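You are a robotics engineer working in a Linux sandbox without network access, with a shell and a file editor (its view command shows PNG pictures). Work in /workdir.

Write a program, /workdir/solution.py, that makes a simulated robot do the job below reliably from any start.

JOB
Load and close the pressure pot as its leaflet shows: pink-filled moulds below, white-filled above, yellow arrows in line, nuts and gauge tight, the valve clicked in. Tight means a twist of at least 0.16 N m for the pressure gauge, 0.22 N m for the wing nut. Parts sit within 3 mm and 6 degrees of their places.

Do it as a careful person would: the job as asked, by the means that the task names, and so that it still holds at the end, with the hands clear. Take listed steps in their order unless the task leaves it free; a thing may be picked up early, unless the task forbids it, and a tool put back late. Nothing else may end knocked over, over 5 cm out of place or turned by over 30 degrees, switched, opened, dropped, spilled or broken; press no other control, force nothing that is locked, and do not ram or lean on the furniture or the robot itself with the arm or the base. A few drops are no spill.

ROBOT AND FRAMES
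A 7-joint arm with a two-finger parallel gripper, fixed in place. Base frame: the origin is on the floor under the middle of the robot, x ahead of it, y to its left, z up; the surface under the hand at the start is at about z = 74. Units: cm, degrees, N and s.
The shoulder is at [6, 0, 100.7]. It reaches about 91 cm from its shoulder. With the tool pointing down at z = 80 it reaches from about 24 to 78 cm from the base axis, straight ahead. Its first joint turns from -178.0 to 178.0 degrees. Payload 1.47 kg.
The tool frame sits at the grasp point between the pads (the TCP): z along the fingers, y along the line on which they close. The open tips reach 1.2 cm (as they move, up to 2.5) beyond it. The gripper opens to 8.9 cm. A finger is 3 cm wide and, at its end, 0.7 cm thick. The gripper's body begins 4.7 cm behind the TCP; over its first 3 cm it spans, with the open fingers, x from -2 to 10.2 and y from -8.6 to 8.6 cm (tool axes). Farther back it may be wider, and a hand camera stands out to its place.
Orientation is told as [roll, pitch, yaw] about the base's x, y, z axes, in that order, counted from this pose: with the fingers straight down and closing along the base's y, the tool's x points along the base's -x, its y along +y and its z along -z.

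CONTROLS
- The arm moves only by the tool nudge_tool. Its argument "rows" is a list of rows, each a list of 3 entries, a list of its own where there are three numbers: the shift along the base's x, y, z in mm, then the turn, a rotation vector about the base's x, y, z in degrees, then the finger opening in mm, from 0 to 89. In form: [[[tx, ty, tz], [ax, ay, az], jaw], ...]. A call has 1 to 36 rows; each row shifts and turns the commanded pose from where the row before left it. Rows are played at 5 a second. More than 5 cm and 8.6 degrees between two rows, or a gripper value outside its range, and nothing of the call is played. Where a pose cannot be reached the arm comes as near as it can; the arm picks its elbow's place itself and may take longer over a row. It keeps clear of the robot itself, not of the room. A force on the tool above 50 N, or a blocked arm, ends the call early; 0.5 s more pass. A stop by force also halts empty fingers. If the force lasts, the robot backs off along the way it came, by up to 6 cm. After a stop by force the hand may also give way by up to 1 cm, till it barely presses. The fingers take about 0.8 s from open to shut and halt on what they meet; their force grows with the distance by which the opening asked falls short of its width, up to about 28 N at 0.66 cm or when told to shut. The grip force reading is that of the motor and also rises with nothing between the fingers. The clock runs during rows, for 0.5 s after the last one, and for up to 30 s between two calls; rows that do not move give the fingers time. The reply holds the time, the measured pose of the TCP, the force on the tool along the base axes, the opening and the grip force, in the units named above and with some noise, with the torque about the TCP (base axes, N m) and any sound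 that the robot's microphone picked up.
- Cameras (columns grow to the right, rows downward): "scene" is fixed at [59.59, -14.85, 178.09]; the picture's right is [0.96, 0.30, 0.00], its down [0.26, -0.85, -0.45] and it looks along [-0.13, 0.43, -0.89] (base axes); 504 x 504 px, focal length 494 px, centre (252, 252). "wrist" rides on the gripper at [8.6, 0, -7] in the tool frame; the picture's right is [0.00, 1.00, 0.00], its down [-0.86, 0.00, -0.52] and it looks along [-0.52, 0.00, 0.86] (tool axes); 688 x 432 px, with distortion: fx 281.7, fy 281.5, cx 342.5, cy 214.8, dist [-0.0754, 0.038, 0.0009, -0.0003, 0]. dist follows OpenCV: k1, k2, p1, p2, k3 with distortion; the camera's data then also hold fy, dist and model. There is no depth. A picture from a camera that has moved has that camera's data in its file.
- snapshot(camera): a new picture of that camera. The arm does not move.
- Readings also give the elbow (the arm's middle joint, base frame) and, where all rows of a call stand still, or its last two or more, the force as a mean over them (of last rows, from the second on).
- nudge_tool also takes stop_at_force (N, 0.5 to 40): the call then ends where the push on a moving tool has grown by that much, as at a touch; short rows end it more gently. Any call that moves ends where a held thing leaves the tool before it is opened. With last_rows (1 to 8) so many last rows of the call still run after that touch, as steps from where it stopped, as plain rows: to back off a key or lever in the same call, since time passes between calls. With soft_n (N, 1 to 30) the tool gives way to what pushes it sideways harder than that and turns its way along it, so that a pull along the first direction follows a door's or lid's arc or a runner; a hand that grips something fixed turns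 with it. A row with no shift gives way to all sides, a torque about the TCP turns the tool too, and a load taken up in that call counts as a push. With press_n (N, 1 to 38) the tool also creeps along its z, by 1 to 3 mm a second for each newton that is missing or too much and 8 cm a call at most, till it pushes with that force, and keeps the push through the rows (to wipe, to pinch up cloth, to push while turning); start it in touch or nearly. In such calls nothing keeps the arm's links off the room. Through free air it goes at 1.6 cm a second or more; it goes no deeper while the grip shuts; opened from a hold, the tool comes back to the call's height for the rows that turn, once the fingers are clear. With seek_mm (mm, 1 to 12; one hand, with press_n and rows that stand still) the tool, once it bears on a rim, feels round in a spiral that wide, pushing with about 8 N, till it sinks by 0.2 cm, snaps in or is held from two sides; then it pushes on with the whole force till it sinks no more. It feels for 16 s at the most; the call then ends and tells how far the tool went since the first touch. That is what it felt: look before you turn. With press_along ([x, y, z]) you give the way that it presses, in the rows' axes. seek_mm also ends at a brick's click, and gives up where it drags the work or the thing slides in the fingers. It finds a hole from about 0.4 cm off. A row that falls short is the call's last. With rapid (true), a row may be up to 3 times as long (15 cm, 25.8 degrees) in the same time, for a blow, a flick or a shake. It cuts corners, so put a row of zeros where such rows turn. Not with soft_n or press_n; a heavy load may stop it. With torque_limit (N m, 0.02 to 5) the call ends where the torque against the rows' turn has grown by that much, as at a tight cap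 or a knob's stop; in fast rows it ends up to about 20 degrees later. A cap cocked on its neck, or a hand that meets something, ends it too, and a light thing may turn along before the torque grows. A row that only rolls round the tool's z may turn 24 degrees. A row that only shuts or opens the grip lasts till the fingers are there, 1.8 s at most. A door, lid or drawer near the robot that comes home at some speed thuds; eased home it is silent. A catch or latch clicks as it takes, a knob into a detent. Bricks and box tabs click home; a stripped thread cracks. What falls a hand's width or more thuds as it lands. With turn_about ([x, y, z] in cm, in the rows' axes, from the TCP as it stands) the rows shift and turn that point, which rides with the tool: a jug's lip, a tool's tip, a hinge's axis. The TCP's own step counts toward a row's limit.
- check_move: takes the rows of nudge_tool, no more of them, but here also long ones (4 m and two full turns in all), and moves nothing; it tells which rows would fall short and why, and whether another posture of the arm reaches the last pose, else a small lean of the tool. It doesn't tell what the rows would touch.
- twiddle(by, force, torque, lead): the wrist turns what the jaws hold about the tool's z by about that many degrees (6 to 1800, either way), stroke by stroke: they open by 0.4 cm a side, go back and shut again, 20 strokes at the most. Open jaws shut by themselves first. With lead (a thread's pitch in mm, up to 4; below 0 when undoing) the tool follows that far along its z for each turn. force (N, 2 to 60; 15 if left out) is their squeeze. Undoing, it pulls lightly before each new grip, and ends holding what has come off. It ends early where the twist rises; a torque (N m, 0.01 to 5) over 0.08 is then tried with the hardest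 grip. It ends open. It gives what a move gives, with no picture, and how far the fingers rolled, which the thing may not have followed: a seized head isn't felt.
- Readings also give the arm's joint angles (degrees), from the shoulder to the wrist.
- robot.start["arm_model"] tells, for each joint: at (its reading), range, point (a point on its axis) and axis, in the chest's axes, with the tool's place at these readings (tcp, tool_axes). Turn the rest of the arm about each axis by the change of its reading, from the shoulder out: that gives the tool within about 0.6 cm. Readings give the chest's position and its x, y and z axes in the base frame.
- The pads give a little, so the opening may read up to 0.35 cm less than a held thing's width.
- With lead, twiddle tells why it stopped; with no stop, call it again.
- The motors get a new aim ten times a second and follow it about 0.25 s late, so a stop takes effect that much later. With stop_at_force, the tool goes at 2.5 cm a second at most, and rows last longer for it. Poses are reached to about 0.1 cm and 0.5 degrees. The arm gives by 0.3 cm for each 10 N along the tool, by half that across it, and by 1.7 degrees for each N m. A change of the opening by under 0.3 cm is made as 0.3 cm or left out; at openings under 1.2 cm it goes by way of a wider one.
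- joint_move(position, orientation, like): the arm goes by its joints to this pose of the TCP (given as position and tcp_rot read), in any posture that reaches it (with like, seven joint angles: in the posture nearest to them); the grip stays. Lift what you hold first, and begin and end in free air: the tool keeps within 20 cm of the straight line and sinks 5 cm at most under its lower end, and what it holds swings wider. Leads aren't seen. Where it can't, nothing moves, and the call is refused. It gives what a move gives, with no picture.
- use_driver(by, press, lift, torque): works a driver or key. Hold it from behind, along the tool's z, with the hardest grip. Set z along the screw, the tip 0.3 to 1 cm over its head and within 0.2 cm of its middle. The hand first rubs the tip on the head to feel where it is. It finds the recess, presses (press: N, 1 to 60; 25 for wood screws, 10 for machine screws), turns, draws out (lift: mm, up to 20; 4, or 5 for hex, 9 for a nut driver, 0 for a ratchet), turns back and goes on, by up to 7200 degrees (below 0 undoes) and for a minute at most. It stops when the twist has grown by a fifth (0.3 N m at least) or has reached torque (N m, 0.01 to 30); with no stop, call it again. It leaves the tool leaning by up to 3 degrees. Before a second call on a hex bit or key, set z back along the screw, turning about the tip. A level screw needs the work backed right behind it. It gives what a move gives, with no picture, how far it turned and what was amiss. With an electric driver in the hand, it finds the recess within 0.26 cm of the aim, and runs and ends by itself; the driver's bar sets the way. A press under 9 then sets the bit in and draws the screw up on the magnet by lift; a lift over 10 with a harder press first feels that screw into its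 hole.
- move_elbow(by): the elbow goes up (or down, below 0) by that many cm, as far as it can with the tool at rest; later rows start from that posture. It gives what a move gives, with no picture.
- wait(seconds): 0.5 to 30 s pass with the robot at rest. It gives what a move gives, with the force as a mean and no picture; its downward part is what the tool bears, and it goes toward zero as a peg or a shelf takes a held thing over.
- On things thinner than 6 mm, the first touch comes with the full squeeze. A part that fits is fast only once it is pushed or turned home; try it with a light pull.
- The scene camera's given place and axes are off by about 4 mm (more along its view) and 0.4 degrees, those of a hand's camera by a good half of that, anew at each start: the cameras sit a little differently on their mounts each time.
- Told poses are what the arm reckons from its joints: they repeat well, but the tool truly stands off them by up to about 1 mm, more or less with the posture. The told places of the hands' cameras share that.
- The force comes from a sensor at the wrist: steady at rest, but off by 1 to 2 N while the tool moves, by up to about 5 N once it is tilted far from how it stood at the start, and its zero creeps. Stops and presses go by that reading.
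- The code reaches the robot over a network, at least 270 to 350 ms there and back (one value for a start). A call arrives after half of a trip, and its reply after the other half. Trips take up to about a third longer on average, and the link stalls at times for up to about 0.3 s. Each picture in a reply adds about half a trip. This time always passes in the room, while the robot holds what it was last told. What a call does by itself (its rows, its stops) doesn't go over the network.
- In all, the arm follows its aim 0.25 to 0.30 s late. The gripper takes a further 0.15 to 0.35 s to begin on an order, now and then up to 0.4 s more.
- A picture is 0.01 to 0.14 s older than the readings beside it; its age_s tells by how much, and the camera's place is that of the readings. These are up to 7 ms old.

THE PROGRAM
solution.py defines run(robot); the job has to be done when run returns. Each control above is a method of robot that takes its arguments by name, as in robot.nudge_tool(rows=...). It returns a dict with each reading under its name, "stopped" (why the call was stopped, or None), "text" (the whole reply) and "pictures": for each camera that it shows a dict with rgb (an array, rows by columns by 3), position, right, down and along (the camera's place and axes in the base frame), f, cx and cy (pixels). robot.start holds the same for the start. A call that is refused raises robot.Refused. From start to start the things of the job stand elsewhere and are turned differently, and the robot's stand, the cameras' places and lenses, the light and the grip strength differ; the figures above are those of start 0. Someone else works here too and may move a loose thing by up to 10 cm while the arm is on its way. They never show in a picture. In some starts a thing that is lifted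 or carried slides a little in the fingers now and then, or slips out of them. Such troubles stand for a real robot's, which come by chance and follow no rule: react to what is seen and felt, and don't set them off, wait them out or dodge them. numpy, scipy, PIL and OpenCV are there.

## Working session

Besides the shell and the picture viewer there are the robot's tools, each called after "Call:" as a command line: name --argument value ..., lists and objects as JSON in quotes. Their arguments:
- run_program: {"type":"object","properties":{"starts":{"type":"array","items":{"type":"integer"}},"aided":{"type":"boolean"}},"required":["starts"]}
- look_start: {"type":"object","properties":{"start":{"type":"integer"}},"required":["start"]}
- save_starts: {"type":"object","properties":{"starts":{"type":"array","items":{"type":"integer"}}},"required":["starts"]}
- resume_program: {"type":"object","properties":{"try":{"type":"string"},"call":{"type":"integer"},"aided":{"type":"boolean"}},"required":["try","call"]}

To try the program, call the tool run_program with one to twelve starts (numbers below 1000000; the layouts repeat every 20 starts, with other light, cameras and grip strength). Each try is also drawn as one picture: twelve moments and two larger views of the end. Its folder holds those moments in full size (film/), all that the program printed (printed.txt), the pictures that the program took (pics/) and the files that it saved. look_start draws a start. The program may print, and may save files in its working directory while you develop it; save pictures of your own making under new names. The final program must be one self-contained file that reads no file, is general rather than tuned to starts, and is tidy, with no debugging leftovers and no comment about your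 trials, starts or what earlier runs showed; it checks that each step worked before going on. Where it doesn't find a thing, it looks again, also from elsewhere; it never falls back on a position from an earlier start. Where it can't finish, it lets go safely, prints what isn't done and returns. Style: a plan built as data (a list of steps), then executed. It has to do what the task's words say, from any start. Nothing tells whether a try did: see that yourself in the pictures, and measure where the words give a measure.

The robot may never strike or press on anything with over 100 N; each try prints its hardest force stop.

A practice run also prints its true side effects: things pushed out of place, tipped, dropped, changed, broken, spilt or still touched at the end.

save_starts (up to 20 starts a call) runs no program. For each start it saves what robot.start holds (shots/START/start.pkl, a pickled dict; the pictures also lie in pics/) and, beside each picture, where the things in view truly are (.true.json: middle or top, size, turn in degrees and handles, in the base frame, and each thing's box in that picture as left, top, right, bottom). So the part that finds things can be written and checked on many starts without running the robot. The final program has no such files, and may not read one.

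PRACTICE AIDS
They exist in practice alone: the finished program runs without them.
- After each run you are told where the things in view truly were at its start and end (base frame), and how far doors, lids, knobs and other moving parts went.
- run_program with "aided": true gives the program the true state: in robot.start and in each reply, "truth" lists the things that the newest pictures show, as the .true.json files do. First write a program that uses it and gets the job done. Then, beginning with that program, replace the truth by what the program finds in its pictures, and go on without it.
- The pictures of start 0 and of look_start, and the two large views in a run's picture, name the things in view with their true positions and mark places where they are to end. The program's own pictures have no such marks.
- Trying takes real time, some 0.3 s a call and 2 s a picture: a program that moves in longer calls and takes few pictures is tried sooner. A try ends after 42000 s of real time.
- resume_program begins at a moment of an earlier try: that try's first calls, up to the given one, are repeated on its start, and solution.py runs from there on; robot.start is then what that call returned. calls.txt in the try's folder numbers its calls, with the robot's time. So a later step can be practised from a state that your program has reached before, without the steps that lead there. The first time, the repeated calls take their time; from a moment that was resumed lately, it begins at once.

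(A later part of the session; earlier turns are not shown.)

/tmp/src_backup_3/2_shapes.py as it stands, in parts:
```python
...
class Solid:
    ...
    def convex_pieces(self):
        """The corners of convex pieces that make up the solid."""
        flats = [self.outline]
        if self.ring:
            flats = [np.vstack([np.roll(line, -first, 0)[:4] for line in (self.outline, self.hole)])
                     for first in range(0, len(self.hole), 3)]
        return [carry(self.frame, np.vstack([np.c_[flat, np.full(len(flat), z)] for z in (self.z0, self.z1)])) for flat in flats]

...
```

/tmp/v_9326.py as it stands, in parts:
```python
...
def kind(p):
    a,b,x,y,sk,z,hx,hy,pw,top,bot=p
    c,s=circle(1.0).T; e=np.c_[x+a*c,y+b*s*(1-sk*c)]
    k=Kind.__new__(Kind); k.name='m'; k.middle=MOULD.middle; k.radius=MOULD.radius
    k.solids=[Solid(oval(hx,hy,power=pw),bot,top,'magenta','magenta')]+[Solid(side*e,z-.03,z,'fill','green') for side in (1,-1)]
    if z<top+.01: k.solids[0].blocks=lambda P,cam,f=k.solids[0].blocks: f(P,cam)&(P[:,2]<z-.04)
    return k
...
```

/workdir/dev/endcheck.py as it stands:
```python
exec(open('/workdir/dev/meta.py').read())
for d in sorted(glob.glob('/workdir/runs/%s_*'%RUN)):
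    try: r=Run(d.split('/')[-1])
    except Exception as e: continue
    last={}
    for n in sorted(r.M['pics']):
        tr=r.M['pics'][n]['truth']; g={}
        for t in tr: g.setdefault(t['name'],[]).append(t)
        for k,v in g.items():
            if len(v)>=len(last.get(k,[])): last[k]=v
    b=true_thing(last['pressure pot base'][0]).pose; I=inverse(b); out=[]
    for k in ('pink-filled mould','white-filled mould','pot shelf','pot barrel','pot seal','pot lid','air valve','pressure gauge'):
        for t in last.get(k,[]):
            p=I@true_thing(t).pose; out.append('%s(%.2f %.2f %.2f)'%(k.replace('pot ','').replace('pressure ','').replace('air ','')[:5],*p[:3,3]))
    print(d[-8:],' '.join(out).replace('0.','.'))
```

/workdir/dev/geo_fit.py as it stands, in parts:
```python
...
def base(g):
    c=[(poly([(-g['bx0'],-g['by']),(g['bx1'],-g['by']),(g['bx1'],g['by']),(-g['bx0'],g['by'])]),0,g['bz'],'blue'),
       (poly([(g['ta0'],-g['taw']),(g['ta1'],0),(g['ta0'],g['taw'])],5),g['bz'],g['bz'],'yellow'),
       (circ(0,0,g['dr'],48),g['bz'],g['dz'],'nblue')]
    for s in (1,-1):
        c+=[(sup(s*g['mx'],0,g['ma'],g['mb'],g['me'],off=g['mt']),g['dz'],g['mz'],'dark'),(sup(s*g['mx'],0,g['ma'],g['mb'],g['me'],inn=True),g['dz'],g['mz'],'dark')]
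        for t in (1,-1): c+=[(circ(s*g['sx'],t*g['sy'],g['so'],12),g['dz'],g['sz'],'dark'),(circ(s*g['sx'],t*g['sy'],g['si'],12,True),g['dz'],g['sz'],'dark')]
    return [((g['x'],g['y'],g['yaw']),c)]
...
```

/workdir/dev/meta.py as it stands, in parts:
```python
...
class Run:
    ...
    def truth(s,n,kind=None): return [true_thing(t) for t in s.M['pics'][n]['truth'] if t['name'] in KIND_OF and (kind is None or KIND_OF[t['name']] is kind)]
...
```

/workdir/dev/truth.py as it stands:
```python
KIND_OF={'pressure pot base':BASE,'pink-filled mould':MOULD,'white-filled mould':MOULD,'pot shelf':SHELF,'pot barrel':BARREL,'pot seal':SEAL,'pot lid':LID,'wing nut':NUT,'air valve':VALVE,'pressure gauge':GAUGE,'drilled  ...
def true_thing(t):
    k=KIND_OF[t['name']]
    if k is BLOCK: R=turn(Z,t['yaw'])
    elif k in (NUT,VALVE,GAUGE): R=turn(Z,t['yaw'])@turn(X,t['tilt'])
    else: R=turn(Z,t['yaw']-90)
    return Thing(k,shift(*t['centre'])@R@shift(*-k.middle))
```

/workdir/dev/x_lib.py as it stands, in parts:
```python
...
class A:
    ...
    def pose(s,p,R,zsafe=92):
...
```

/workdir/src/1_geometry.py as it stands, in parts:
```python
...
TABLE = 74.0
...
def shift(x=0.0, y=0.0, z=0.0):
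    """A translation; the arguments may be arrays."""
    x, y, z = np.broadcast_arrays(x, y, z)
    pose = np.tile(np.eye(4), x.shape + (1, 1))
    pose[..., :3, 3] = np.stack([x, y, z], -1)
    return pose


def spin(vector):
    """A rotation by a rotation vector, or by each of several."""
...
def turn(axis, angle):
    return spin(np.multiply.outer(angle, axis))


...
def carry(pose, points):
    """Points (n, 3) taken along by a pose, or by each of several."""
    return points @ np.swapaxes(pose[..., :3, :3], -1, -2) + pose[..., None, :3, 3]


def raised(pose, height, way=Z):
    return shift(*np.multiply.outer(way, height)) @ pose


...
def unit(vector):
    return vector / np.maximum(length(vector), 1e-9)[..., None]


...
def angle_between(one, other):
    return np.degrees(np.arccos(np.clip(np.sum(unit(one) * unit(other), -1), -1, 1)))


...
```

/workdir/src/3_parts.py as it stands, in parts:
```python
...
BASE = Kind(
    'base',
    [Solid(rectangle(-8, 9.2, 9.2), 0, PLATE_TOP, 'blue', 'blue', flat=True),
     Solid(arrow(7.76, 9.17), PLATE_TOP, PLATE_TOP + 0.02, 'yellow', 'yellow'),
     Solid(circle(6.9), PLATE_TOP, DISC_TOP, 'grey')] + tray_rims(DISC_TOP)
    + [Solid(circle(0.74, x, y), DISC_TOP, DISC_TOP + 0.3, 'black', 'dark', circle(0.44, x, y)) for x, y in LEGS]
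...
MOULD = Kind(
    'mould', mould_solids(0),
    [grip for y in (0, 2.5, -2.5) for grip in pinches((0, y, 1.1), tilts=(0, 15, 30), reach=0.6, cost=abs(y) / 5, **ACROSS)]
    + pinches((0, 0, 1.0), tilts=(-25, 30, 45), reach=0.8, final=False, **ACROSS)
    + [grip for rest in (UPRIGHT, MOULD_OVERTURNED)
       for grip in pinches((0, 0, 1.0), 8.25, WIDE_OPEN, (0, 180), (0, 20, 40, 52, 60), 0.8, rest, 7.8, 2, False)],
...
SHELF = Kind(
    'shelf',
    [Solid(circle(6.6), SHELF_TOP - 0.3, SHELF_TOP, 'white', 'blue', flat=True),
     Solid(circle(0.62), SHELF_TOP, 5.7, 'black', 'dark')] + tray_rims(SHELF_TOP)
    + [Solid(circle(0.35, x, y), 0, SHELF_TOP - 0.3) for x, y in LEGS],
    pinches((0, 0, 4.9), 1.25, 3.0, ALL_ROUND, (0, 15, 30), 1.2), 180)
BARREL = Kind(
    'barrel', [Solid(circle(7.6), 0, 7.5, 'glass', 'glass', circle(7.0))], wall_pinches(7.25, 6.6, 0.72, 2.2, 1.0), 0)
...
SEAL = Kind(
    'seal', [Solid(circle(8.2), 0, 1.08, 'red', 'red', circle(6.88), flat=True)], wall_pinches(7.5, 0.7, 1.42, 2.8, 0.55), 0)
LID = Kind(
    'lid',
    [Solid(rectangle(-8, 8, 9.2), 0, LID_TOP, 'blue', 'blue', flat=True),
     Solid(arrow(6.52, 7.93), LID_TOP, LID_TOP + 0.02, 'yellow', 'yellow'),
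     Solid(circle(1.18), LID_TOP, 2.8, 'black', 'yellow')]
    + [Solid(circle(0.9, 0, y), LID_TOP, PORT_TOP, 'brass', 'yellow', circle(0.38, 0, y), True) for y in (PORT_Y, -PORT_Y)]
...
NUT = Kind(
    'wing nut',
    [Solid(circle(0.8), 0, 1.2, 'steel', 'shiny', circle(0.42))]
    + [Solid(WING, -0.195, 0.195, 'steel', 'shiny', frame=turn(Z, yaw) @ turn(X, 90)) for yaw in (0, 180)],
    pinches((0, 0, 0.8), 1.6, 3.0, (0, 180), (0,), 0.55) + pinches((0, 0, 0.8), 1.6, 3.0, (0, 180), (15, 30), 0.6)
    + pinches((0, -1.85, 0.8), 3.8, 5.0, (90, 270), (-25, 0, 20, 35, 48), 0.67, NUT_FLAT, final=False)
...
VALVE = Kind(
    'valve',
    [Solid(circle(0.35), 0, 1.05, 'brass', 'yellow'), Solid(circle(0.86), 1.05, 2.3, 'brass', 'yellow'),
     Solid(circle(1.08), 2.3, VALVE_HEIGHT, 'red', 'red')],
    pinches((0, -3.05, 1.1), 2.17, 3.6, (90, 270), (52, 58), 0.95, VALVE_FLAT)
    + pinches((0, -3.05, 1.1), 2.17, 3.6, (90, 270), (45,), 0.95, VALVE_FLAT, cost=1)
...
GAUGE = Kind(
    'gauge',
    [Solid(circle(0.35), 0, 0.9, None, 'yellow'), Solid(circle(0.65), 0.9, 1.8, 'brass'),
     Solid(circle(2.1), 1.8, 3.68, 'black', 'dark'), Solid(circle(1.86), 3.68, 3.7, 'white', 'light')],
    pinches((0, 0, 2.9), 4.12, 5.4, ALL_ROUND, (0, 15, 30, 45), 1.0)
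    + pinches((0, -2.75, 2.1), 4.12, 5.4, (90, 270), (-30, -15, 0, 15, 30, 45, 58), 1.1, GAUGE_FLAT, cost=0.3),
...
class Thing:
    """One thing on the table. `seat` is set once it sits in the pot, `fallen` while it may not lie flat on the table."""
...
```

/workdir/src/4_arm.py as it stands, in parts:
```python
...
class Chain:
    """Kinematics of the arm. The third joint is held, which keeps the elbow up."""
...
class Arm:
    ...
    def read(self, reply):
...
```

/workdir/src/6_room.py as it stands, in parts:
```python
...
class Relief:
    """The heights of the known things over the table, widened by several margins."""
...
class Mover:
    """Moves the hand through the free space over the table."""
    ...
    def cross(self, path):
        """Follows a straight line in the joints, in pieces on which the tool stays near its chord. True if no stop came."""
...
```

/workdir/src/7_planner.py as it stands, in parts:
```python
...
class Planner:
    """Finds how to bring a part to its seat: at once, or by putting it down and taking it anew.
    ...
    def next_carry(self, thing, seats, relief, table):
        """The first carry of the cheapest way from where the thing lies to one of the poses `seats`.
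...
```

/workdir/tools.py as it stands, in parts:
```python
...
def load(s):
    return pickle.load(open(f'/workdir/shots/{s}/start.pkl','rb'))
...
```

Call:
run_program --starts '[400,421,442,463,484,505,526,547]' --aided true

```text
start 400: the program ran to its end; ended at 2514 s after 1254 calls; force stops 0; side effects: none; picture: runs/031_start400/film.png
truly, at the start (base frame, cm): pressure pot base middle [47.8, 49.3, 79.4], turned 135.0 degrees; pot shelf middle [17.4, 48.1, 76.9], turned -46.0 degrees; pink-filled mould middle [23.3, 36.2, 74.8], turned -40.0 degrees; pink-filled mould middle [40.7, 33.2, 74.8], turned 52.0 degrees; white-filled mould middle [34.1, 26.1, 74.8], turned -42.0 degrees; white-filled mould middle [34.2, 39.7, 74.8], turned -16.0 degrees; pot barrel middle [33.2, 63.6, 77.7], turned 42.0 degrees; pot seal middle [16.2, 77.1, 74.5], turned 152.0 degrees; pot lid middle [50.1, 17.0, 75.4], turned -136.0 degrees; pressure gauge middle [62.6, 42.8, 75.8], turned -6.0 degrees; air valve middle [75.5, 40.7, 75.1], turned -19.0 degrees; wing nut middle [63.9, -2.7, 74.8], turned 30.0 degrees; wing nut middle [72.8, 27.5, 74.8], turned 137.0 degrees; wing nut middle [60.5, 3.6, 74.8], turned 104.0 degrees; wing nut middle [77.7, 22.8, 74.8], turned 2.0 degrees
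truly, at the end (base frame, cm): pressure pot base middle [47.7, 49.3, 79.4], turned 135.0 degrees; pot shelf middle [47.3, 48.8, 78.7], turned 135.0 degrees; pink-filled mould middle [45.0, 46.5, 76.6], turned -46.0 degrees; pot barrel middle [47.1, 48.8, 78.9], turned 117.0 degrees; pot seal middle [47.2, 48.8, 82.5], turned 106.0 degrees; pot lid middle [47.3, 48.9, 84.5], turned 135.0 degrees; pressure gauge middle [50.6, 45.7, 86.1], turned 121.0 degrees; air valve middle [44.1, 52.2, 86.0], turned -52.0 degrees; wing nut middle [56.9, 47.5, 84.8], turned 57.0 degrees; wing nut middle [45.9, 58.5, 84.8], turned 74.0 degrees; wing nut middle [37.7, 50.2, 84.8], turned 72.0 degrees; wing nut middle [48.7, 39.2, 84.8], turned 67.0 degrees; pressure pot leaflet middle [60.1, 72.0, 87.3], turned -40.0 degrees; drilled block middle [61.2, 32.9, 74.9], turned -45.0 degrees
The pressure pot is loaded and closed. ['13:the wing nut slipped out']

start 421: the program ran to its end; ended at 2398 s after 1239 calls; force stops 0; side effects: none; picture: runs/031_start421/film.png
truly, at the start (base frame, cm): pressure pot base middle [55.6, 19.4, 79.4], turned -101.0 degrees; pot shelf middle [36.5, 41.6, 76.9], turned -71.0 degrees; pink-filled mould middle [34.9, 24.6, 74.8], turned -89.0 degrees; pink-filled mould middle [41.6, 14.0, 74.8], turned -94.0 degrees; white-filled mould middle [33.0, 12.7, 74.8], turned -90.0 degrees; white-filled mould middle [41.6, 26.0, 74.8], turned -85.0 degrees; pot barrel middle [57.0, 40.9, 77.7], turned 4.0 degrees; pot seal middle [44.9, 63.7, 74.5], turned 136.0 degrees; pot lid middle [42.1, -4.9, 75.4], turned -74.0 degrees; pressure gauge middle [68.8, -23.5, 75.8], turned -146.0 degrees; air valve middle [65.2,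 -6.7, 75.1], turned -103.0 degrees; wing nut middle [41.3, -18.5, 74.8], turned -178.0 degrees; wing nut middle [63.9, -0.7, 74.8], turned 140.0 degrees; wing nut middle [60.0, -10.8, 74.8], turned -165.0 degrees; wing nut middle [73.7, -12.4, 74.8], turned -123.0 degrees
truly, at the end (base frame, cm): pressure pot base middle [55.6, 19.4, 79.4], turned -101.0 degrees; pot shelf middle [56.3, 19.3, 78.7], turned -101.0 degrees; pink-filled mould middle [52.9, 19.8, 76.6], turned 79.0 degrees; pot barrel middle [56.3, 19.3, 78.9], turned -142.0 degrees; pot seal middle [56.2, 19.2, 82.5], turned -11.0 degrees; pot lid middle [56.2, 19.3, 84.5], turned -100.0 degrees; pressure gauge middle [57.0, 23.8, 86.0], turned -163.0 degrees; air valve middle [55.4, 14.8, 85.9], turned 88.0 degrees; wing nut middle [52.0, 28.0, 84.8], turned 149.0 degrees; wing nut middle [49.0, 12.7, 84.8], turned 123.0 degrees; wing nut middle [63.4, 25.8, 84.8], turned 64.0 degrees; wing nut middle [60.4, 10.5, 84.8], turned -149.0 degrees; pressure pot leaflet middle [82.7, 24.7, 87.3], turned -92.0 degrees; drilled block middle [56.5, 0.0, 74.9], turned -90.0 degrees
The pressure pot is loaded and closed. []

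start 442: the program ran to its end; ended at 2527 s after 1314 calls; force stops 0; side effects: none; picture: runs/031_start442/film.png
truly, at the start (base frame, cm): pressure pot base middle [50.6, 35.3, 79.4], turned -50.0 degrees; pot shelf middle [19.8, 34.1, 76.9], turned -57.0 degrees; pink-filled mould middle [27.6, 21.0, 74.8], turned -44.0 degrees; pink-filled mould middle [43.3, 16.2, 74.8], turned -76.0 degrees; white-filled mould middle [35.5, 11.3, 74.8], turned 145.0 degrees; white-filled mould middle [36.4, 28.8, 74.8], turned -38.0 degrees; pot barrel middle [33.2, 47.0, 77.7], turned 47.0 degrees; pot seal middle [17.7, 68.1, 74.5], turned 179.0 degrees; pot lid middle [55.5, 4.8, 75.4], turned -46.0 degrees; pressure gauge middle [81.0, 19.7, 75.8], turned 15.0 degrees; air valve middle [76.5, 10.9, 75.1], turned -151.0 degrees; wing nut middle [64.5, -13.2, 74.8], turned 98.0 degrees; wing nut middle [69.0, -2.4, 74.8], turned -6.0 degrees; wing nut middle [89.9, 7.9, 74.8], turned 60.0 degrees; wing nut middle [67.9, 23.2, 74.8], turned 79.0 degrees; drilled block middle [61.2, 18.7, 74.9], turned -45.0 degrees
truly, at the end (base frame, cm): pressure pot base middle [50.6, 35.3, 79.4], turned -50.0 degrees; pot shelf middle [51.1, 35.7, 78.7], turned -50.0 degrees; pink-filled mould middle [48.4, 33.6, 76.6], turned -51.0 degrees; pot barrel middle [51.1, 35.7, 78.9], turned 56.0 degrees; pot seal middle [51.1, 35.7, 82.5], turned 55.0 degrees; pot lid middle [51.1, 35.7, 84.5], turned -51.0 degrees; pressure gauge middle [48.2, 39.2, 86.1], turned -46.0 degrees; air valve middle [54.1, 32.1, 85.9], turned 125.0 degrees; wing nut middle [41.6, 38.0, 84.8], turned 55.0 degrees; wing nut middle [50.6, 45.4, 84.8], turned -82.0 degrees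; wing nut middle [60.5, 33.3, 84.8], turned 163.0 degrees; wing nut middle [51.5, 25.9, 84.8], turned -114.0 degrees; pressure pot leaflet middle [62.4, 55.1, 87.3], turned -50.0 degrees; drilled block middle [61.2, 18.7, 74.9], turned -45.0 degrees
The pressure pot is loaded and closed. ['0:could not find: wing nut']

start 463: the program ran to its end; ended at 5400 s after 2665 calls; force stops 0; side effects: none; picture: runs/031_start463/film.png
truly, at the start (base frame, cm): pressure pot base middle [49.1, 43.3, 79.4], turned -52.0 degrees; pot shelf middle [21.4, 42.0, 76.9], turned -50.0 degrees; pink-filled mould middle [25.0, 26.7, 74.8], turned -47.0 degrees; pink-filled mould middle [44.7, 21.1, 74.8], turned 42.0 degrees; white-filled mould middle [36.9, 24.0, 74.8], turned 72.0 degrees; white-filled mould middle [32.1, 34.1, 74.8], turned -53.0 degrees; pot barrel middle [33.2, 55.1, 77.7], turned 45.0 degrees; pot seal middle [9.5, 67.8, 74.5], turned 103.0 degrees; pot lid middle [55.6, 5.6, 75.4], turned 139.0 degrees; pressure gauge middle [61.8, 19.0, 75.8], turned -7.0 degrees; air valve middle [67.3, 30.6, 75.1], turned -19.0 degrees; wing nut middle [71.6, -0.3, 74.8], turned 169.0 degrees; wing nut middle [77.2, 24.0, 74.8], turned -87.0 degrees; wing nut middle [62.2, 37.0, 74.8], turned -119.0 degrees; wing nut middle [64.9, -13.2, 74.8], turned -72.0 degrees
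truly, at the end (base frame, cm): pressure pot base middle [49.1, 43.3, 79.4], turned -52.0 degrees; pot shelf middle [49.7, 43.8, 78.7], turned 128.0 degrees; pink-filled mould middle [46.9, 41.8, 76.6], turned 128.0 degrees; pot barrel middle [49.6, 43.7, 78.9], turned 67.0 degrees; pot seal middle [49.7, 43.7, 82.5], turned 19.0 degrees; pot lid middle [49.6, 43.7, 84.5], turned -52.0 degrees; pressure gauge middle [61.8, 19.0, 75.8], turned -7.0 degrees; air valve middle [20.2, 54.0, 75.9], turned 49.0 degrees; wing nut middle [59.0, 41.1, 84.8], turned 148.0 degrees; wing nut middle [49.4, 53.4, 84.8], turned 166.0 degrees; wing nut middle [49.8, 34.0, 84.8], turned -141.0 degrees; wing nut middle [40.3, 46.3, 84.8], turned 162.0 degrees; pressure pot leaflet middle [66.0, 61.1, 87.3], turned -49.0 degrees; drilled block middle [61.2, 24.5, 74.9], turned -42.0 degrees
Stopped: the valve does not come to lie so that it can be fitted. Not ['22:stopped in row 5: the held thing left the tool; the commande', '22:the valve slipped out', '22:the valve does not come to lie so that it can be fitted', '22:the valve does not come to lie so that it can be fitted', '22:stopped in row 4: the held thing left the tool; the commande', '22:the valve slipped out', '22:the valve does not come to lie so that it can be fitted', '22:the valve does not come to lie so that it can be fitted']

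start 484: the program ran to its end; ended at 2187 s after 1103 calls; force stops 0; side effects: none; picture: runs/031_start484/film.png
truly, at the start (base frame, cm): pressure pot base middle [58.7, 19.3, 79.4], turned -24.0 degrees; pot shelf middle [44.7, 43.8, 76.9], turned -94.0 degrees; pink-filled mould middle [32.2, 29.7, 74.8], turned -88.0 degrees; pink-filled mould middle [40.8, 13.3, 74.8], turned -95.0 degrees; white-filled mould middle [33.4, 18.2, 74.8], turned -90.0 degrees; white-filled mould middle [40.7, 26.2, 74.8], turned -91.0 degrees; pot barrel middle [63.3, 40.4, 77.7], turned 0.0 degrees; pot seal middle [51.7, 64.0, 74.5], turned -37.0 degrees; pot lid middle [40.5, -3.0, 75.4], turned -90.0 degrees; pressure gauge middle [70.6, -17.9, 75.8], turned 138.0 degrees; air valve middle [58.4, -28.0, 75.1], turned -140.0 degrees; wing nut middle [45.7, -23.3, 74.8], turned 9.0 degrees; wing nut middle [51.0, -16.5, 74.8], turned 110.0 degrees; wing nut middle [44.7, -31.4, 74.8], turned -158.0 degrees; wing nut middle [68.3, 3.5, 74.8], turned -53.0 degrees; drilled block middle [56.5, 0.0, 74.9], turned -90.0 degrees
truly, at the end (base frame, cm): pressure pot base middle [58.7, 19.3, 79.4], turned -24.0 degrees; pot shelf middle [58.8, 19.9, 78.7], turned 156.0 degrees; pink-filled mould middle [57.6, 17.0, 76.6], turned -24.0 degrees; pot barrel middle [58.9, 20.0, 78.9], turned 125.0 degrees; pot seal middle [58.8, 20.0, 82.5], turned 177.0 degrees; pot lid middle [59.0, 19.9, 84.5], turned -24.0 degrees; pressure gauge middle [54.8, 21.8, 86.1], turned 3.0 degrees; air valve middle [63.2, 18.0, 86.0], turned -69.0 degrees; wing nut middle [68.4, 22.0, 84.8], turned 32.0 degrees; wing nut middle [54.1, 28.4, 84.8], turned 123.0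 degrees; wing nut middle [49.4, 17.8, 84.8], turned -147.0 degrees; wing nut middle [63.7, 11.4, 84.8], turned 18.0 degrees; pressure pot leaflet middle [84.0, 27.0, 87.3], turned -94.0 degrees; drilled block middle [56.5, 0.0, 74.9], turned -90.0 degrees
The pressure pot is loaded and closed. []

start 505: the program ran to its end; ended at 2325 s after 1150 calls; force stops 0; side effects: none; picture: runs/031_start505/film.png
truly, at the start (base frame, cm): pressure pot base middle [41.9, 40.9, 79.4], turned -55.0 degrees; pot shelf middle [11.4, 41.3, 76.9], turned 135.0 degrees; pink-filled mould middle [18.6, 30.8, 74.8], turned -38.0 degrees; pink-filled mould middle [34.3, 23.9, 74.8], turned -33.0 degrees; white-filled mould middle [26.4, 20.2, 74.8], turned -55.0 degrees; white-filled mould middle [27.1, 33.4, 74.8], turned -44.0 degrees; pot barrel middle [28.3, 55.4, 77.7], turned 44.0 degrees; pot seal middle [4.0, 65.7, 74.5], turned 55.0 degrees; pot lid middle [44.9, 12.4, 75.4], turned -45.0 degrees; pressure gauge middle [71.2, 17.2, 75.8], turned -15.0 degrees; air valve middle [49.9, -0.2, 75.1], turned 36.0 degrees; wing nut middle [60.4, 15.5, 74.8], turned -88.0 degrees; wing nut middle [71.9, 8.7, 74.8], turned -169.0 degrees; wing nut middle [60.8, 34.8, 74.8], turned -25.0 degrees; wing nut middle [62.4, 7.0, 74.8], turned -51.0 degrees; drilled block middle [54.1, 25.8, 74.9], turned -45.0 degrees
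truly, at the end (base frame, cm): pressure pot base middle [41.8, 40.8, 79.4], turned -55.0 degrees; pot shelf middle [42.4, 41.1, 78.7], turned 125.0 degrees; pink-filled mould middle [39.7, 39.3, 76.6], turned -55.0 degrees; pot barrel middle [42.4, 41.1, 78.9], turned -11.0 degrees; pot seal middle [42.4, 41.1, 82.5], turned -91.0 degrees; pot lid middle [42.3, 41.0, 84.5], turned -55.0 degrees; pressure gauge middle [39.7, 44.8, 86.1], turned 162.0 degrees; air valve middle [45.0, 37.3, 85.9], turned 13.0 degrees; wing nut middle [42.6, 50.9, 84.8], turned 145.0 degrees; wing nut middle [33.1, 44.2, 84.8], turned 151.0 degrees; wing nut middle [42.1, 31.5, 84.8], turned -56.0 degrees; wing nut middle [51.6, 38.1, 84.8], turned -161.0 degrees; pressure pot leaflet middle [61.3, 59.5, 87.3], turned -48.0 degrees; drilled block middle [54.1, 25.8, 74.9], turned -45.0 degrees
The pressure pot is loaded and closed. ['11:the wing nut slipped out', '17:the held thing left the tool; the commanded pose is now the ', '17:the wing nut slipped out', '22:the held thing left the tool; the commanded pose is now the ', '22:the valve slipped out']

start 526: the program ran to its end; ended at 2486 s after 1220 calls; force stops 0; side effects: none; picture: runs/031_start526/film.png
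truly, at the start (base frame, cm): pressure pot base middle [42.7, 49.8, 79.4], turned -45.0 degrees; pot shelf middle [15.4, 53.8, 76.9], turned -49.0 degrees; pink-filled mould middle [25.4, 38.9, 74.8], turned -35.0 degrees; pink-filled mould middle [36.1, 37.8, 74.8], turned -52.0 degrees; white-filled mould middle [32.0, 30.6, 74.8], turned -47.0 degrees; white-filled mould middle [28.1, 46.2, 74.8], turned -46.0 degrees; pot barrel middle [29.1, 64.9, 77.7], turned 45.0 degrees; pot seal middle [6.2, 74.5, 74.5], turned 173.0 degrees; pot lid middle [49.7, 25.2, 75.4], turned -40.0 degrees; pressure gauge middle [65.5, 10.5, 75.8], turned -105.0 degrees; air valve middle [51.5, 41.0, 75.1], turned 165.0 degrees; wing nut middle [59.9, 14.5, 74.8], turned -174.0 degrees; wing nut middle [67.2, 40.2, 74.8], turned -179.0 degrees; wing nut middle [60.6, 3.7, 74.8], turned -154.0 degrees; wing nut middle [55.5, 6.5, 74.8], turned 137.0 degrees
truly, at the end (base frame, cm): pressure pot base middle [42.7, 49.8, 79.4], turned -45.0 degrees; pot shelf middle [43.2, 50.3, 78.7], turned -45.0 degrees; pink-filled mould middle [41.0, 47.9, 76.6], turned 135.0 degrees; pot barrel middle [43.2, 50.2, 78.9], turned 104.0 degrees; pot seal middle [43.2, 50.2, 82.5], turned 96.0 degrees; pot lid middle [43.2, 50.4, 84.5], turned -45.0 degrees; pressure gauge middle [39.9, 53.6, 86.1], turned -67.0 degrees; air valve middle [46.4, 47.1, 85.9], turned -57.0 degrees; wing nut middle [41.8, 59.8, 84.8], turned 134.0 degrees; wing nut middle [44.6, 40.6, 84.8], turned -35.0 degrees; wing nut middle [33.6, 51.6, 84.8], turned 115.0 degrees; wing nut middle [52.8, 48.8, 84.8], turned 87.0 degrees; pressure pot leaflet middle [52.0, 76.8, 87.3], turned -52.0 degrees; drilled block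 middle [57.7, 36.4, 74.9], turned -45.0 degrees
The pressure pot is loaded and closed. []

start 547: the program ran to its end; ended at 2211 s after 1148 calls; force stops 0; side effects: none; picture: runs/031_start547/film.png
truly, at the start (base frame, cm): pressure pot base middle [59.7, 41.8, 79.4], turned 40.0 degrees; pot shelf middle [27.3, 44.1, 76.9], turned 53.0 degrees; pink-filled mould middle [32.3, 29.4, 74.8], turned 172.0 degrees; pink-filled mould middle [49.8, 30.2, 74.8], turned 128.0 degrees; white-filled mould middle [43.1, 20.5, 74.8], turned 32.0 degrees; white-filled mould middle [37.9, 35.9, 74.8], turned -42.0 degrees; pot barrel middle [42.5, 57.8, 77.7], turned -124.0 degrees; pot seal middle [18.7, 66.3, 74.5], turned -45.0 degrees; pot lid middle [60.1, 14.4, 75.4], turned 42.0 degrees; pressure gauge middle [87.4, 15.2, 75.8], turned -104.0 degrees; air valve middle [62.4, -2.8, 75.1], turned -168.0 degrees; wing nut middle [75.3, -5.7, 74.8], turned 15.0 degrees; wing nut middle [80.9, 26.8, 74.8], turned -66.0 degrees; wing nut middle [73.5, 7.4, 74.8], turned 46.0 degrees; wing nut middle [69.3, 1.2, 74.8], turned -92.0 degrees
truly, at the end (base frame, cm): pressure pot base middle [59.7, 41.8, 79.4], turned 40.0 degrees; pot shelf middle [59.3, 42.3, 78.7], turned -140.0 degrees; pink-filled mould middle [61.4, 39.6, 76.6], turned 40.0 degrees; white-filled mould middle [61.5, 39.8, 79.6], turned 41.0 degrees; pot barrel middle [59.3, 42.2, 78.9], turned -144.0 degrees; pot seal middle [59.3, 42.1, 82.5], turned -79.0 degrees; pot lid middle [59.3, 42.2, 84.5], turned 40.0 degrees; pressure gauge middle [55.8, 39.3, 86.1], turned -74.0 degrees; air valve middle [62.8, 45.2, 85.9], turned -135.0 degrees; wing nut middle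 [57.1, 32.8, 84.8], turned 122.0 degrees; wing nut middle [69.1, 42.8, 84.8], turned 19.0 degrees; wing nut middle [49.6, 41.7, 84.8], turned -38.0 degrees; wing nut middle [61.6, 51.7, 84.8], turned 16.0 degrees; pressure pot leaflet middle [79.8, 54.1, 87.3], turned -42.0 degrees; drilled block middle [68.2, 25.8, 74.9], turned -45.0 degrees
The pressure pot is loaded and closed. []
```

```bash
cd /workdir && dev/lg 031_start463 22 22 | grep -v "search_round valve \[" | head -48; (echo "RUN='031'"; cat dev/endcheck.py) | dev/v
```

```text
STEP 22 put the valve in its port call 1016 t1981 cpu70 mb260
 = locate (67.32 30.69 75.10) pink0.00 err(.02 .09 0 0)
 = next_carry cost10.4 w2.2 final0 tilt 0>0
  fit#121 pick valve [1026] s0.67 n126 d(-.10 .06 0) (0 0 -.5) err(-.07 .15 0 0)
 > set_down
!! TROUBLE stopped in row 5: the held thing left the tool; the commanded pose is now the measured one
 > put_back
!! TROUBLE the valve slipped out
 > find_pot
  fit#122 track_pot lid [1039, 1041] s0.99 n497 d(-.05 .05 0) (0 0 -.2) err(-.03 .15 .02 -.03)
 = search_round True (23.14 60.29 75.95) tilt179 fallen1 true (23.2 60.2 75.9) yaw-93 tilt180
 = locate (23.14 60.29 75.95) pink0.00 err(-.06 .09 .05 0)
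 = relocation cost3.4 w0.0 final0 tilt 0>0
 = next_carry cost3.4 w0.0 final0 tilt 0>0
  fit#138 pick valve [1051] s0.75 n125 d(.06 -.02 0) (0 0 .3) err(0 .07 .05 0)
 > set_down
 = lower -.02
 = search_round True (19.96 52.15 75.93) tilt180 fallen1
 = locate (19.96 52.15 75.93) pink0.00 err()
 = relocation cost3.3 w0.0 final0 tilt 0>0
 = next_carry cost3.3 w0.0 final0 tilt 0>0
  fit#154 pick valve [1076] s0.73 n125 d(0 .04 0) (0 0 .4) 
 > set_down
 = lower -.00
 = search_round True (19.95 52.09 75.93) tilt180 fallen1
 = locate (19.95 52.09 75.93) pink0.00 err()
 = relocation cost3.3 w0.0 final0 tilt 0>0
 = next_carry cost3.3 w0.0 final0 tilt 0>0
  fit#170 pick valve [1101] s0.74 n125 d(-.01 .01 0) (0 0 -.1) 
 > set_down
 = lower -.02
 = search_round True (20.08 52.16 75.95) tilt179 fallen1
 = locate (20.08 52.16 75.95) pink0.00 err()
 = relocation cost3.3 w0.0 final0 tilt 0>0
 = next_carry cost3.3 w0.0 final0 tilt 0>0
  fit#186 pick valve [1126] s0.73 n125 d(.01 .01 0) (0 0 0) 
 > set_down
 = lower -.01
 = search_round True (19.99 52.13 75.93) tilt180 fallen1 true (20.1 52.0 75.9) yaw65 tilt180
 = locate (19.99 52.13 75.93) pink0.00 err(-.11 .13 .03 0)
 = relocation cost3.3 w0.0 final0 tilt 0>0
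 = next_carry cost3.3 w0.0 final0 tilt 0>0
  fit#202 pick valve [1151] s0.73 n125 d(-.02 .03 0) (0 0 -.1) err(-.13 .16 .03 0)
 > set_down
 = lower -.00
 = search_round True (20.00 52.13 75.95) tilt178 fallen1 true (20.1 52.0 75.9) yaw65 tilt180
 = locate (20.00 52.13 75.95) pink0.00 err(-.10 .13 .05 0)
 = relocation cost3.3 w0.0 final0 tilt 0>0
start400 pink-(3.29 -.14 1.82) pink-(-3.29 -.07 1.82) white(-3.29 -.07 4.82) white(3.22 -.07 4.82) shelf(-.04 -.07 1.85) barre(-.18 .07 1.15) seal(-.11 .00 7.96) lid(.03 .00 9.10) valve(.11 4.60 1.08) gauge(.11 -4.60 1.25)
start421 pink-(3.33 .12 1.82) pink-(-3.28 .06 1.82) white(-3.36 -.06 4.82) white(3.23 .10 4.82) shelf(-.11 -.04 1.85) barre(-.11 -.04 1.15) seal(-.03 .08 7.96) lid(-.01 -.02 9.10) valve(-.08 4.55 9.98) gauge(.07 -4.59 1.15)
start442 pink-(3.38 -.11 1.82) pink-(-3.18 .17 1.82) white(-3.37 -.06 4.82) white(3.16 -.06 4.82) shelf(-.04 .01 1.85) barre(-.04 .01 1.15) seal(-.04 .01 7.96) lid(-.04 .01 9.10) valve(-.02 4.70 9.98) gauge(-.07 -4.53 1.25)
start463 pink-(3.26 -.17 1.82) pink-(-3.38 -.06 1.82) white(3.18 -.11 4.82) white(-3.38 -.06 4.82) shelf(-.18 -.02 1.85) barre(-.04 -.01 1.15) seal(-.12 .05 7.96) lid(-.04 -.01 9.10) valve(16.79 -26.22 3.83) gauge(5.55 26.97 -.05)
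start484 pink-(3.15 -.07 1.82) pink-(-3.39 -.13 1.82) white(-3.35 -.23 4.82) white(3.41 -.17 4.82) shelf(.01 -.15 1.85) barre(-.12 -.10 1.15) seal(-.08 -.19 7.96) lid(-.07 .03 9.10) valve(-.04 4.64 1.08) gauge(-.10 -4.58 1.25)
start505 pink-(3.18 .02 1.82) pink-(-3.34 -.05 1.82) white(-3.37 .09 4.82) white(3.30 .19 4.82) shelf(-.06 .10 1.85) barre(-.06 .10 1.15) seal(-.06 .10 7.96) lid(.08 .12 9.10) valve(-.01 4.70 9.98) gauge(.03 -4.48 1.25)
start526 pink-(3.15 .14 1.82) pink-(-3.36 -.00 1.82) white(-3.43 .07 4.82) white(3.15 -.00 4.82) shelf(-.11 .00 1.85) barre(-.04 .07 1.15) seal(-.04 .07 7.96) lid(-.18 -.07 9.10) valve(-.11 4.53 9.98) gauge(-.11 -4.67 1.25)
start547 pink-(3.38 -.11 1.82) pink-(-3.37 -.06 1.82) white(3.29 .09 4.82) white(-3.23 -.05 4.82) shelf(-.04 .01 1.85) barre(.04 -.05 1.15) seal(.11 -.11 7.96) lid(.04 -.05 9.10) valve(-.01 4.56 9.98) gauge(.01 -4.59 1.25)
```

```bash
cd /workdir && for s in 400 484 421; do dev/lg 031_start$s 23 23 c | grep -v joint | cut -c1-150 | tail -18; done
```

```text
 = touch .135 tilt 0
   c1182 2360s nudge 1r (-1.0 1.3 -2.2) 0° j0  > (44.10 52.05 90.60) F(2.5 -.2 3.6) Tz0.02 w0.00  
   c1183 2361s nudge 1r (-1.2 .6 -2.2) 0° j0  > (44.01 52.14 90.60) F(2.8 -.9 6.0) Tz0.02 w0.00  
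   c1184 2362s nudge 1r (-.3 -.3 -2.2) 0° j0  > (44.01 52.18 90.59) F(2.0 -1.1 9.5) Tz0.03 w0.00  
   c1185 2364s nudge 1r (-.3 -.7 -2.2) 0° j0  > (44.02 52.12 90.57) F(2.6 -1.5 11.1) Tz0.03 w0.00  
   c1186 2365s nudge 1r (-.4 -.1 -2.2) 0° j0  > (44.03 52.09 90.54) F(2.8 -1.7 12.2) Tz0.04 w0.00  
   c1187 2366s nudge 1r (-.5 .2 -2.2) 0° j0  > (44.03 52.08 90.36) F(2.3 -3.1 13.9) Tz0.05 w0.00  heard: snap
   c1188 2367s nudge 1r (-.5 .3 -2.2) 0° j0  > (44.03 52.08 90.35) F(1.2 -5.7 17.1) Tz0.04 w0.00  
   c1189 2368s nudge 1r (-.5 .3 -2.2) 0° j0  > (44.03 52.08 90.35) F(1.9 -5.5 19.3) Tz0.05 w0.00  
   c1190 2369s nudge 1r (-.5 .3 -2.2) 0° j0  > (44.03 52.08 90.35) F(1.1 -8.0 22.2) Tz0.06 w0.00  
   c1191 2370s nudge 2r (5.1 -1.3 17.3) 1° j0  > (44.00 52.08 90.36) F(1.7 .5 1.7) Tz0.03 w0.00  
   c1192 2372s nudge 3r (0 0 25.0) 0° j0  > (44.11 52.08 92.89) F(2.1 .7 .9) Tz0.03 w0.00  
 = press_valve None 0
   c1193 2374s nudge 1r (0 0 0) 0° j89  > (44.12 52.09 92.87) F(1.8 .8 .8) Tz0.03 w8.88  
  fit#162 track_pot lid [1195, 1197] s0.95 n367 d(.01 .01 0) (0 0 0) err(-.14 0 .02 .53)
  fit#163 inspect valve [1195, 1197] s0.82 n186 d(-.03 0 -.56) (-.3 .1 -.7) err(-.14 -.07 -.15 0)
 = inspect s0.82 tilt0.3
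 = confirm off(-.02 0 -.08)
   c1031 2036s nudge 9r (0 .6 -12.3) 0° j0 {sf4} > (63.14 18.13 90.58) F(-1.2 -.2 1.1) Tz0.00 w0.00 STOPF7
 = touch .192 tilt 0
   c1032 2037s nudge 1r (.8 -.6 -2.2) 0° j0  > (63.18 18.14 90.57) F(-1.3 -.2 3.1) Tz-.01 w0.00  
   c1033 2038s nudge 1r (.4 -.7 -2.2) 0° j0  > (63.23 18.07 90.54) F(-2.5 -.4 5.8) Tz-.01 w0.00  
   c1034 2040s nudge 1r (-.1 0 -2.2) 0° j0  > (63.28 18.07 90.53) F(-1.4 -.3 8.2) Tz-.01 w0.00  
   c1035 2040s nudge 1r (-.6 0 -2.2) 0° j0  > (63.31 18.07 90.52) F(-2.0 -.6 10.6) Tz-.01 w0.00  
   c1036 2042s nudge 1r (-.9 0 -2.2) 0° j0  > (63.25 18.07 90.44) F(-2.1 -1.0 11.8) Tz-.01 w0.00  heard: snap
   c1037 2043s nudge 1r (-.3 0 -2.2) 0° j0  > (63.20 18.03 90.34) F(-4.1 -1.7 14.5) Tz0.00 w0.00  
   c1038 2044s nudge 1r (.2 .4 -2.2) 0° j0  > (63.19 18.03 90.34) F(-5.4 -2.2 17.2) Tz0.00 w0.00  
   c1039 2045s nudge 1r (.3 .4 -2.2) 0° j0  > (63.20 18.04 90.34) F(-8.3 -3.8 20.6) Tz-.01 w0.00  
   c1040 2046s nudge 2r (1.1 -.4 15.2) 1° j0  > (63.18 18.05 90.34) F(-1.3 -.2 .6) Tz-.01 w0.00  
   c1041 2048s nudge 3r (0 0 25.0) 0° j0  > (63.16 18.08 92.84) F(-.9 .1 .2) Tz0.00 w0.00  
 = press_valve None 0
   c1042 2050s nudge 1r (0 0 0) 0° j89  > (63.16 18.07 92.82) F(-.7 0 .3) Tz0.00 w8.84  
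  fit#130 track_pot lid [1044, 1046] s0.97 n382 d(-.01 .02 0) (0 0 0) err(.01 .08 .02 -.18)
  fit#131 inspect valve [1044, 1046] s0.80 n188 d(-.01 0 -.57) (-.8 -.2 .2) err(0 .08 -.16 0)
 = inspect s0.80 tilt0.8
 = confirm off(-.01 -.02 -.09)
 = touch .218 tilt 0
   c1162 2243s nudge 1r (1.1 1.0 -2.2) 0° j0  > (55.43 14.56 90.88) F(-1.8 -2.2 4.3) Tz0.00 w0.00  
   c1163 2244s nudge 1r (-.3 1.5 -2.2) 0° j0  > (55.44 14.67 90.88) F(-1.8 -3.2 7.7) Tz0.00 w0.00  
   c1164 2245s nudge 1r (-.4 .4 -2.2) 0° j0  > (55.53 14.71 90.86) F(-1.6 -3.9 11.4) Tz0.00 w0.00  
   c1165 2246s nudge 1r (-1.3 0 -2.2) 0° j0  > (55.43 14.71 90.82) F(-2.0 -4.1 13.4) Tz0.00 w0.00  
   c1166 2247s nudge 1r (-.3 0 -2.2) 0° j0  > (55.43 14.66 90.78) F(-2.3 -4.6 15.2) Tz0.00 w0.00  
   c1167 2248s nudge 1r (-.3 .5 -2.2) 0° j0  > (55.47 14.74 90.75) F(-2.4 -4.8 18.0) Tz0.01 w0.00  
   c1168 2250s nudge 1r (-.7 -.3 -2.2) 0° j0  > (55.30 14.62 90.30) F(-4.1 -5.7 16.3) Tz0.01 w0.00  heard: snap
   c1169 2251s nudge 1r (1.0 .9 -2.2) 0° j0  > (55.32 14.63 90.30) F(-7.5 -7.6 21.3) Tz0.01 w0.00  
   c1170 2252s nudge 1r (.8 .8 -2.2) 0° j0  > (55.37 14.66 90.32) F(-9.0 -8.2 24.5) Tz0.02 w0.00  
   c1171 2253s nudge 2r (.9 -4.0 14.1) 1° j0  > (55.32 14.56 90.32) F(-.9 -1.5 1.6) Tz0.00 w0.00  
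   c1172 2254s nudge 3r (0 0 25.0) 0° j0  > (55.30 14.58 92.85) F(-1.3 -1.6 1.0) Tz0.00 w0.00  
 = press_valve None 0
   c1173 2256s nudge 1r (0 0 0) 0° j89  > (55.29 14.58 92.80) F(-1.0 -1.8 1.1) Tz0.00 w8.89  
  fit#140 track_pot lid [1175, 1177] s0.91 n357 d(0 .01 0) (0 0 .1) err(.08 -.07 .02 -.86)
  fit#141 inspect valve [1175, 1177] s0.81 n186 d(-.03 -.01 -.62) (.1 .6 1.3) err(-.02 -.10 -.12 0)
 = inspect s0.81 tilt0.6
 = confirm off(-.03 -.01 -.14)
```

```bash
cd /workdir && cat > dev/stable.py <<'E'
from scipy.spatial import ConvexHull
exec(open('dev/truth.py').read())
class FA: pass
def cg(kind):
    P=[];W=[]
    for s in kind.solids:
        if not s.colour and kind is LID: continue
        area=cv2.contourArea(s.outline.astype(np.float32))-(cv2.contourArea(s.hole.astype(np.float32)) if s.hole is not None else 0)
        P.append(carry(s.frame,np.r_[s.outline.mean(0),(s.z0+s.z1)/2][None])[0]); W.append(area*(s.z1-s.z0))
    return np.average(P,0,W)
def stable(kind):
    c=cg(kind); V=np.vstack([p for s in kind.solids for p in s.convex_pieces()]); V=V[ConvexHull(V).vertices]-c
    D=unit(np.random.default_rng(0).normal(size=(600,3)))
    for st in np.geomspace(.06,.002,400):
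        top=V[(D@V.T).argmax(1)]; g=top-D*np.sum(top*D,1)[:,None]; D=unit(D-st*unit(g))
    out=[]
    for d in D:
        key=(angle_between(-d,Z),abs(d[0]) if kind.period else 0)
        for o in out:
            if abs(o[0][0]-key[0])<4 and abs(o[0][1]-key[1])<.25: o[2]+=1; break
        else: out.append([key,d,1])
    res=[]
    for key,d,n in out:
        if n<4: continue
        R=spin(unit(np.cross(d,-Z)+1e-6*X)*angle_between(d,-Z)); R=R@shift(*-kind.middle); R=raised(R,-carry(R,kind.skin)[:,2].min()); res.append((key,n/6,R))
    return sorted(res,key=lambda r:r[0])
a=FA(); a.chain=Chain(T.load(0)); pl=Planner(Mover(a)); TH=[true_thing(t) for t in T.truth(0)]; base=[t for t in TH if t.kind is BASE][0]
P=np.vstack([carry(t.pose,t.kind.rough_skin) for t in TH]); table=cv2.convexHull(P[P[:,2]<76,:2].astype(np.float32)); rel=Relief([base])
SE={MOULD:(3.3,0,1.72),SHELF:(0,0,1.72),BARREL:(0,0,1.15),SEAL:(0,0,7.95),LID:(0,0,9.05),NUT:(5.8,7.8,10.9),VALVE:(0,4.6,10.4),GAUGE:(0,-4.6,10.4)}
for k,p in SE.items():
    if KS and k.name not in KS: continue
    for key,share,R in stable(k):
        o=[]
        for yaw in (0,90,180,270):
            t=Thing(k,shift(52,10,TABLE)@turn(Z,yaw)@R); t.fallen=True; s=''
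            for i in range(4):
                try: c=pl.next_carry(t,base.pose@shift(*p)@turn(Z,np.arange(0,360,15 if k is NUT else k.period or 15)),rel,table)
                except Trouble: s+='X'; break
                s+='F' if c.final else 'r' if abs(c.goal[2,2]-t.pose[2,2])<.02 else 't'; t.pose=c.goal; t.fallen=False
                if c.final: break
            o.append(s)
        print(k.name,'tilt %.0f x%.1f share %.0f%%'%(*key,share),o)
E
(echo "KS=None"; cat dev/stable.py) | timeout 570 dev/v
```

```text
mould tilt 0 x0.0 share 37% ['F', 'F', 'F', 'F']
mould tilt 90 x1.0 share 25% ['tF', 'tF', 'tF', 'tF']
mould tilt 90 x0.0 share 2% ['tF', 'tF', 'tF', 'tF']
mould tilt 180 x0.0 share 35% ['rttF', 'ttF', 'rttF', 'ttF']
shelf tilt 0 x0.0 share 46% ['F', 'F', 'F', 'F']
shelf tilt 78 x0.0 share 5% ['tF', 'tF', 'tF', 'tF']
shelf tilt 156 x0.2 share 32% ['X', 'X', 'X', 'X']
shelf tilt 156 x0.4 share 17% ['X', 'X', 'X', 'X']
shelf tilt 180 x0.0 share 1% ['X', 'X', 'X', 'X']
barrel tilt 0 x0.0 share 29% ['F', 'F', 'F', 'F']
barrel tilt 90 x0.0 share 43% ['tF', 'tF', 'tF', 'tF']
barrel tilt 180 x0.0 share 28% ['X', 'X', 'X', 'X']
seal tilt 0 x0.0 share 48% ['F', 'F', 'F', 'F']
seal tilt 90 x0.0 share 6% ['tF', 'tF', 'tF', 'tF']
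seal tilt 180 x0.0 share 46% ['X', 'X', 'X', 'X']
lid tilt 0 x0.0 share 48% ['F', 'F', 'F', 'F']
lid tilt 90 x0.0 share 1% ['tF', 'tF', 'tF', 'X']
lid tilt 90 x1.0 share 2% ['tF', 'tF', 'X', 'tF']
lid tilt 180 x0.0 share 48% ['X', 'X', 'X', 'X']
wing nut tilt 0 x0.0 share 17% ['F', 'F', 'F', 'F']
wing nut tilt 42 x0.6 share 2% ['rrrr', 'rrrr', 'rrrr', 'rrrr']
wing nut tilt 90 x0.3 share 52% ['rrrr', 'rrrr', 'rrrr', 'rrrr']
wing nut tilt 122 x0.0 share 24% ['ttF', 'ttF', 'ttF', 'ttF']
wing nut tilt 180 x0.0 share 4% ['rrrr', 'rrrr', 'rrrr', 'rrrr']
valve tilt 90 x0.0 share 88% ['rF', 'rF', 'rF', 'rF']
valve tilt 180 x0.0 share 11% ['rrrr', 'rrrr', 'rrrr', 'rrrr']
gauge tilt 46 x0.0 share 32% ['F', 'F', 'F', 'F']
gauge tilt 90 x0.0 share 40% ['rrrr', 'rrrr', 'rrrr', 'rrrr']
gauge tilt 180 x0.0 share 28% ['rrrr', 'rrrr', 'rrrr', 'rrrr']
```

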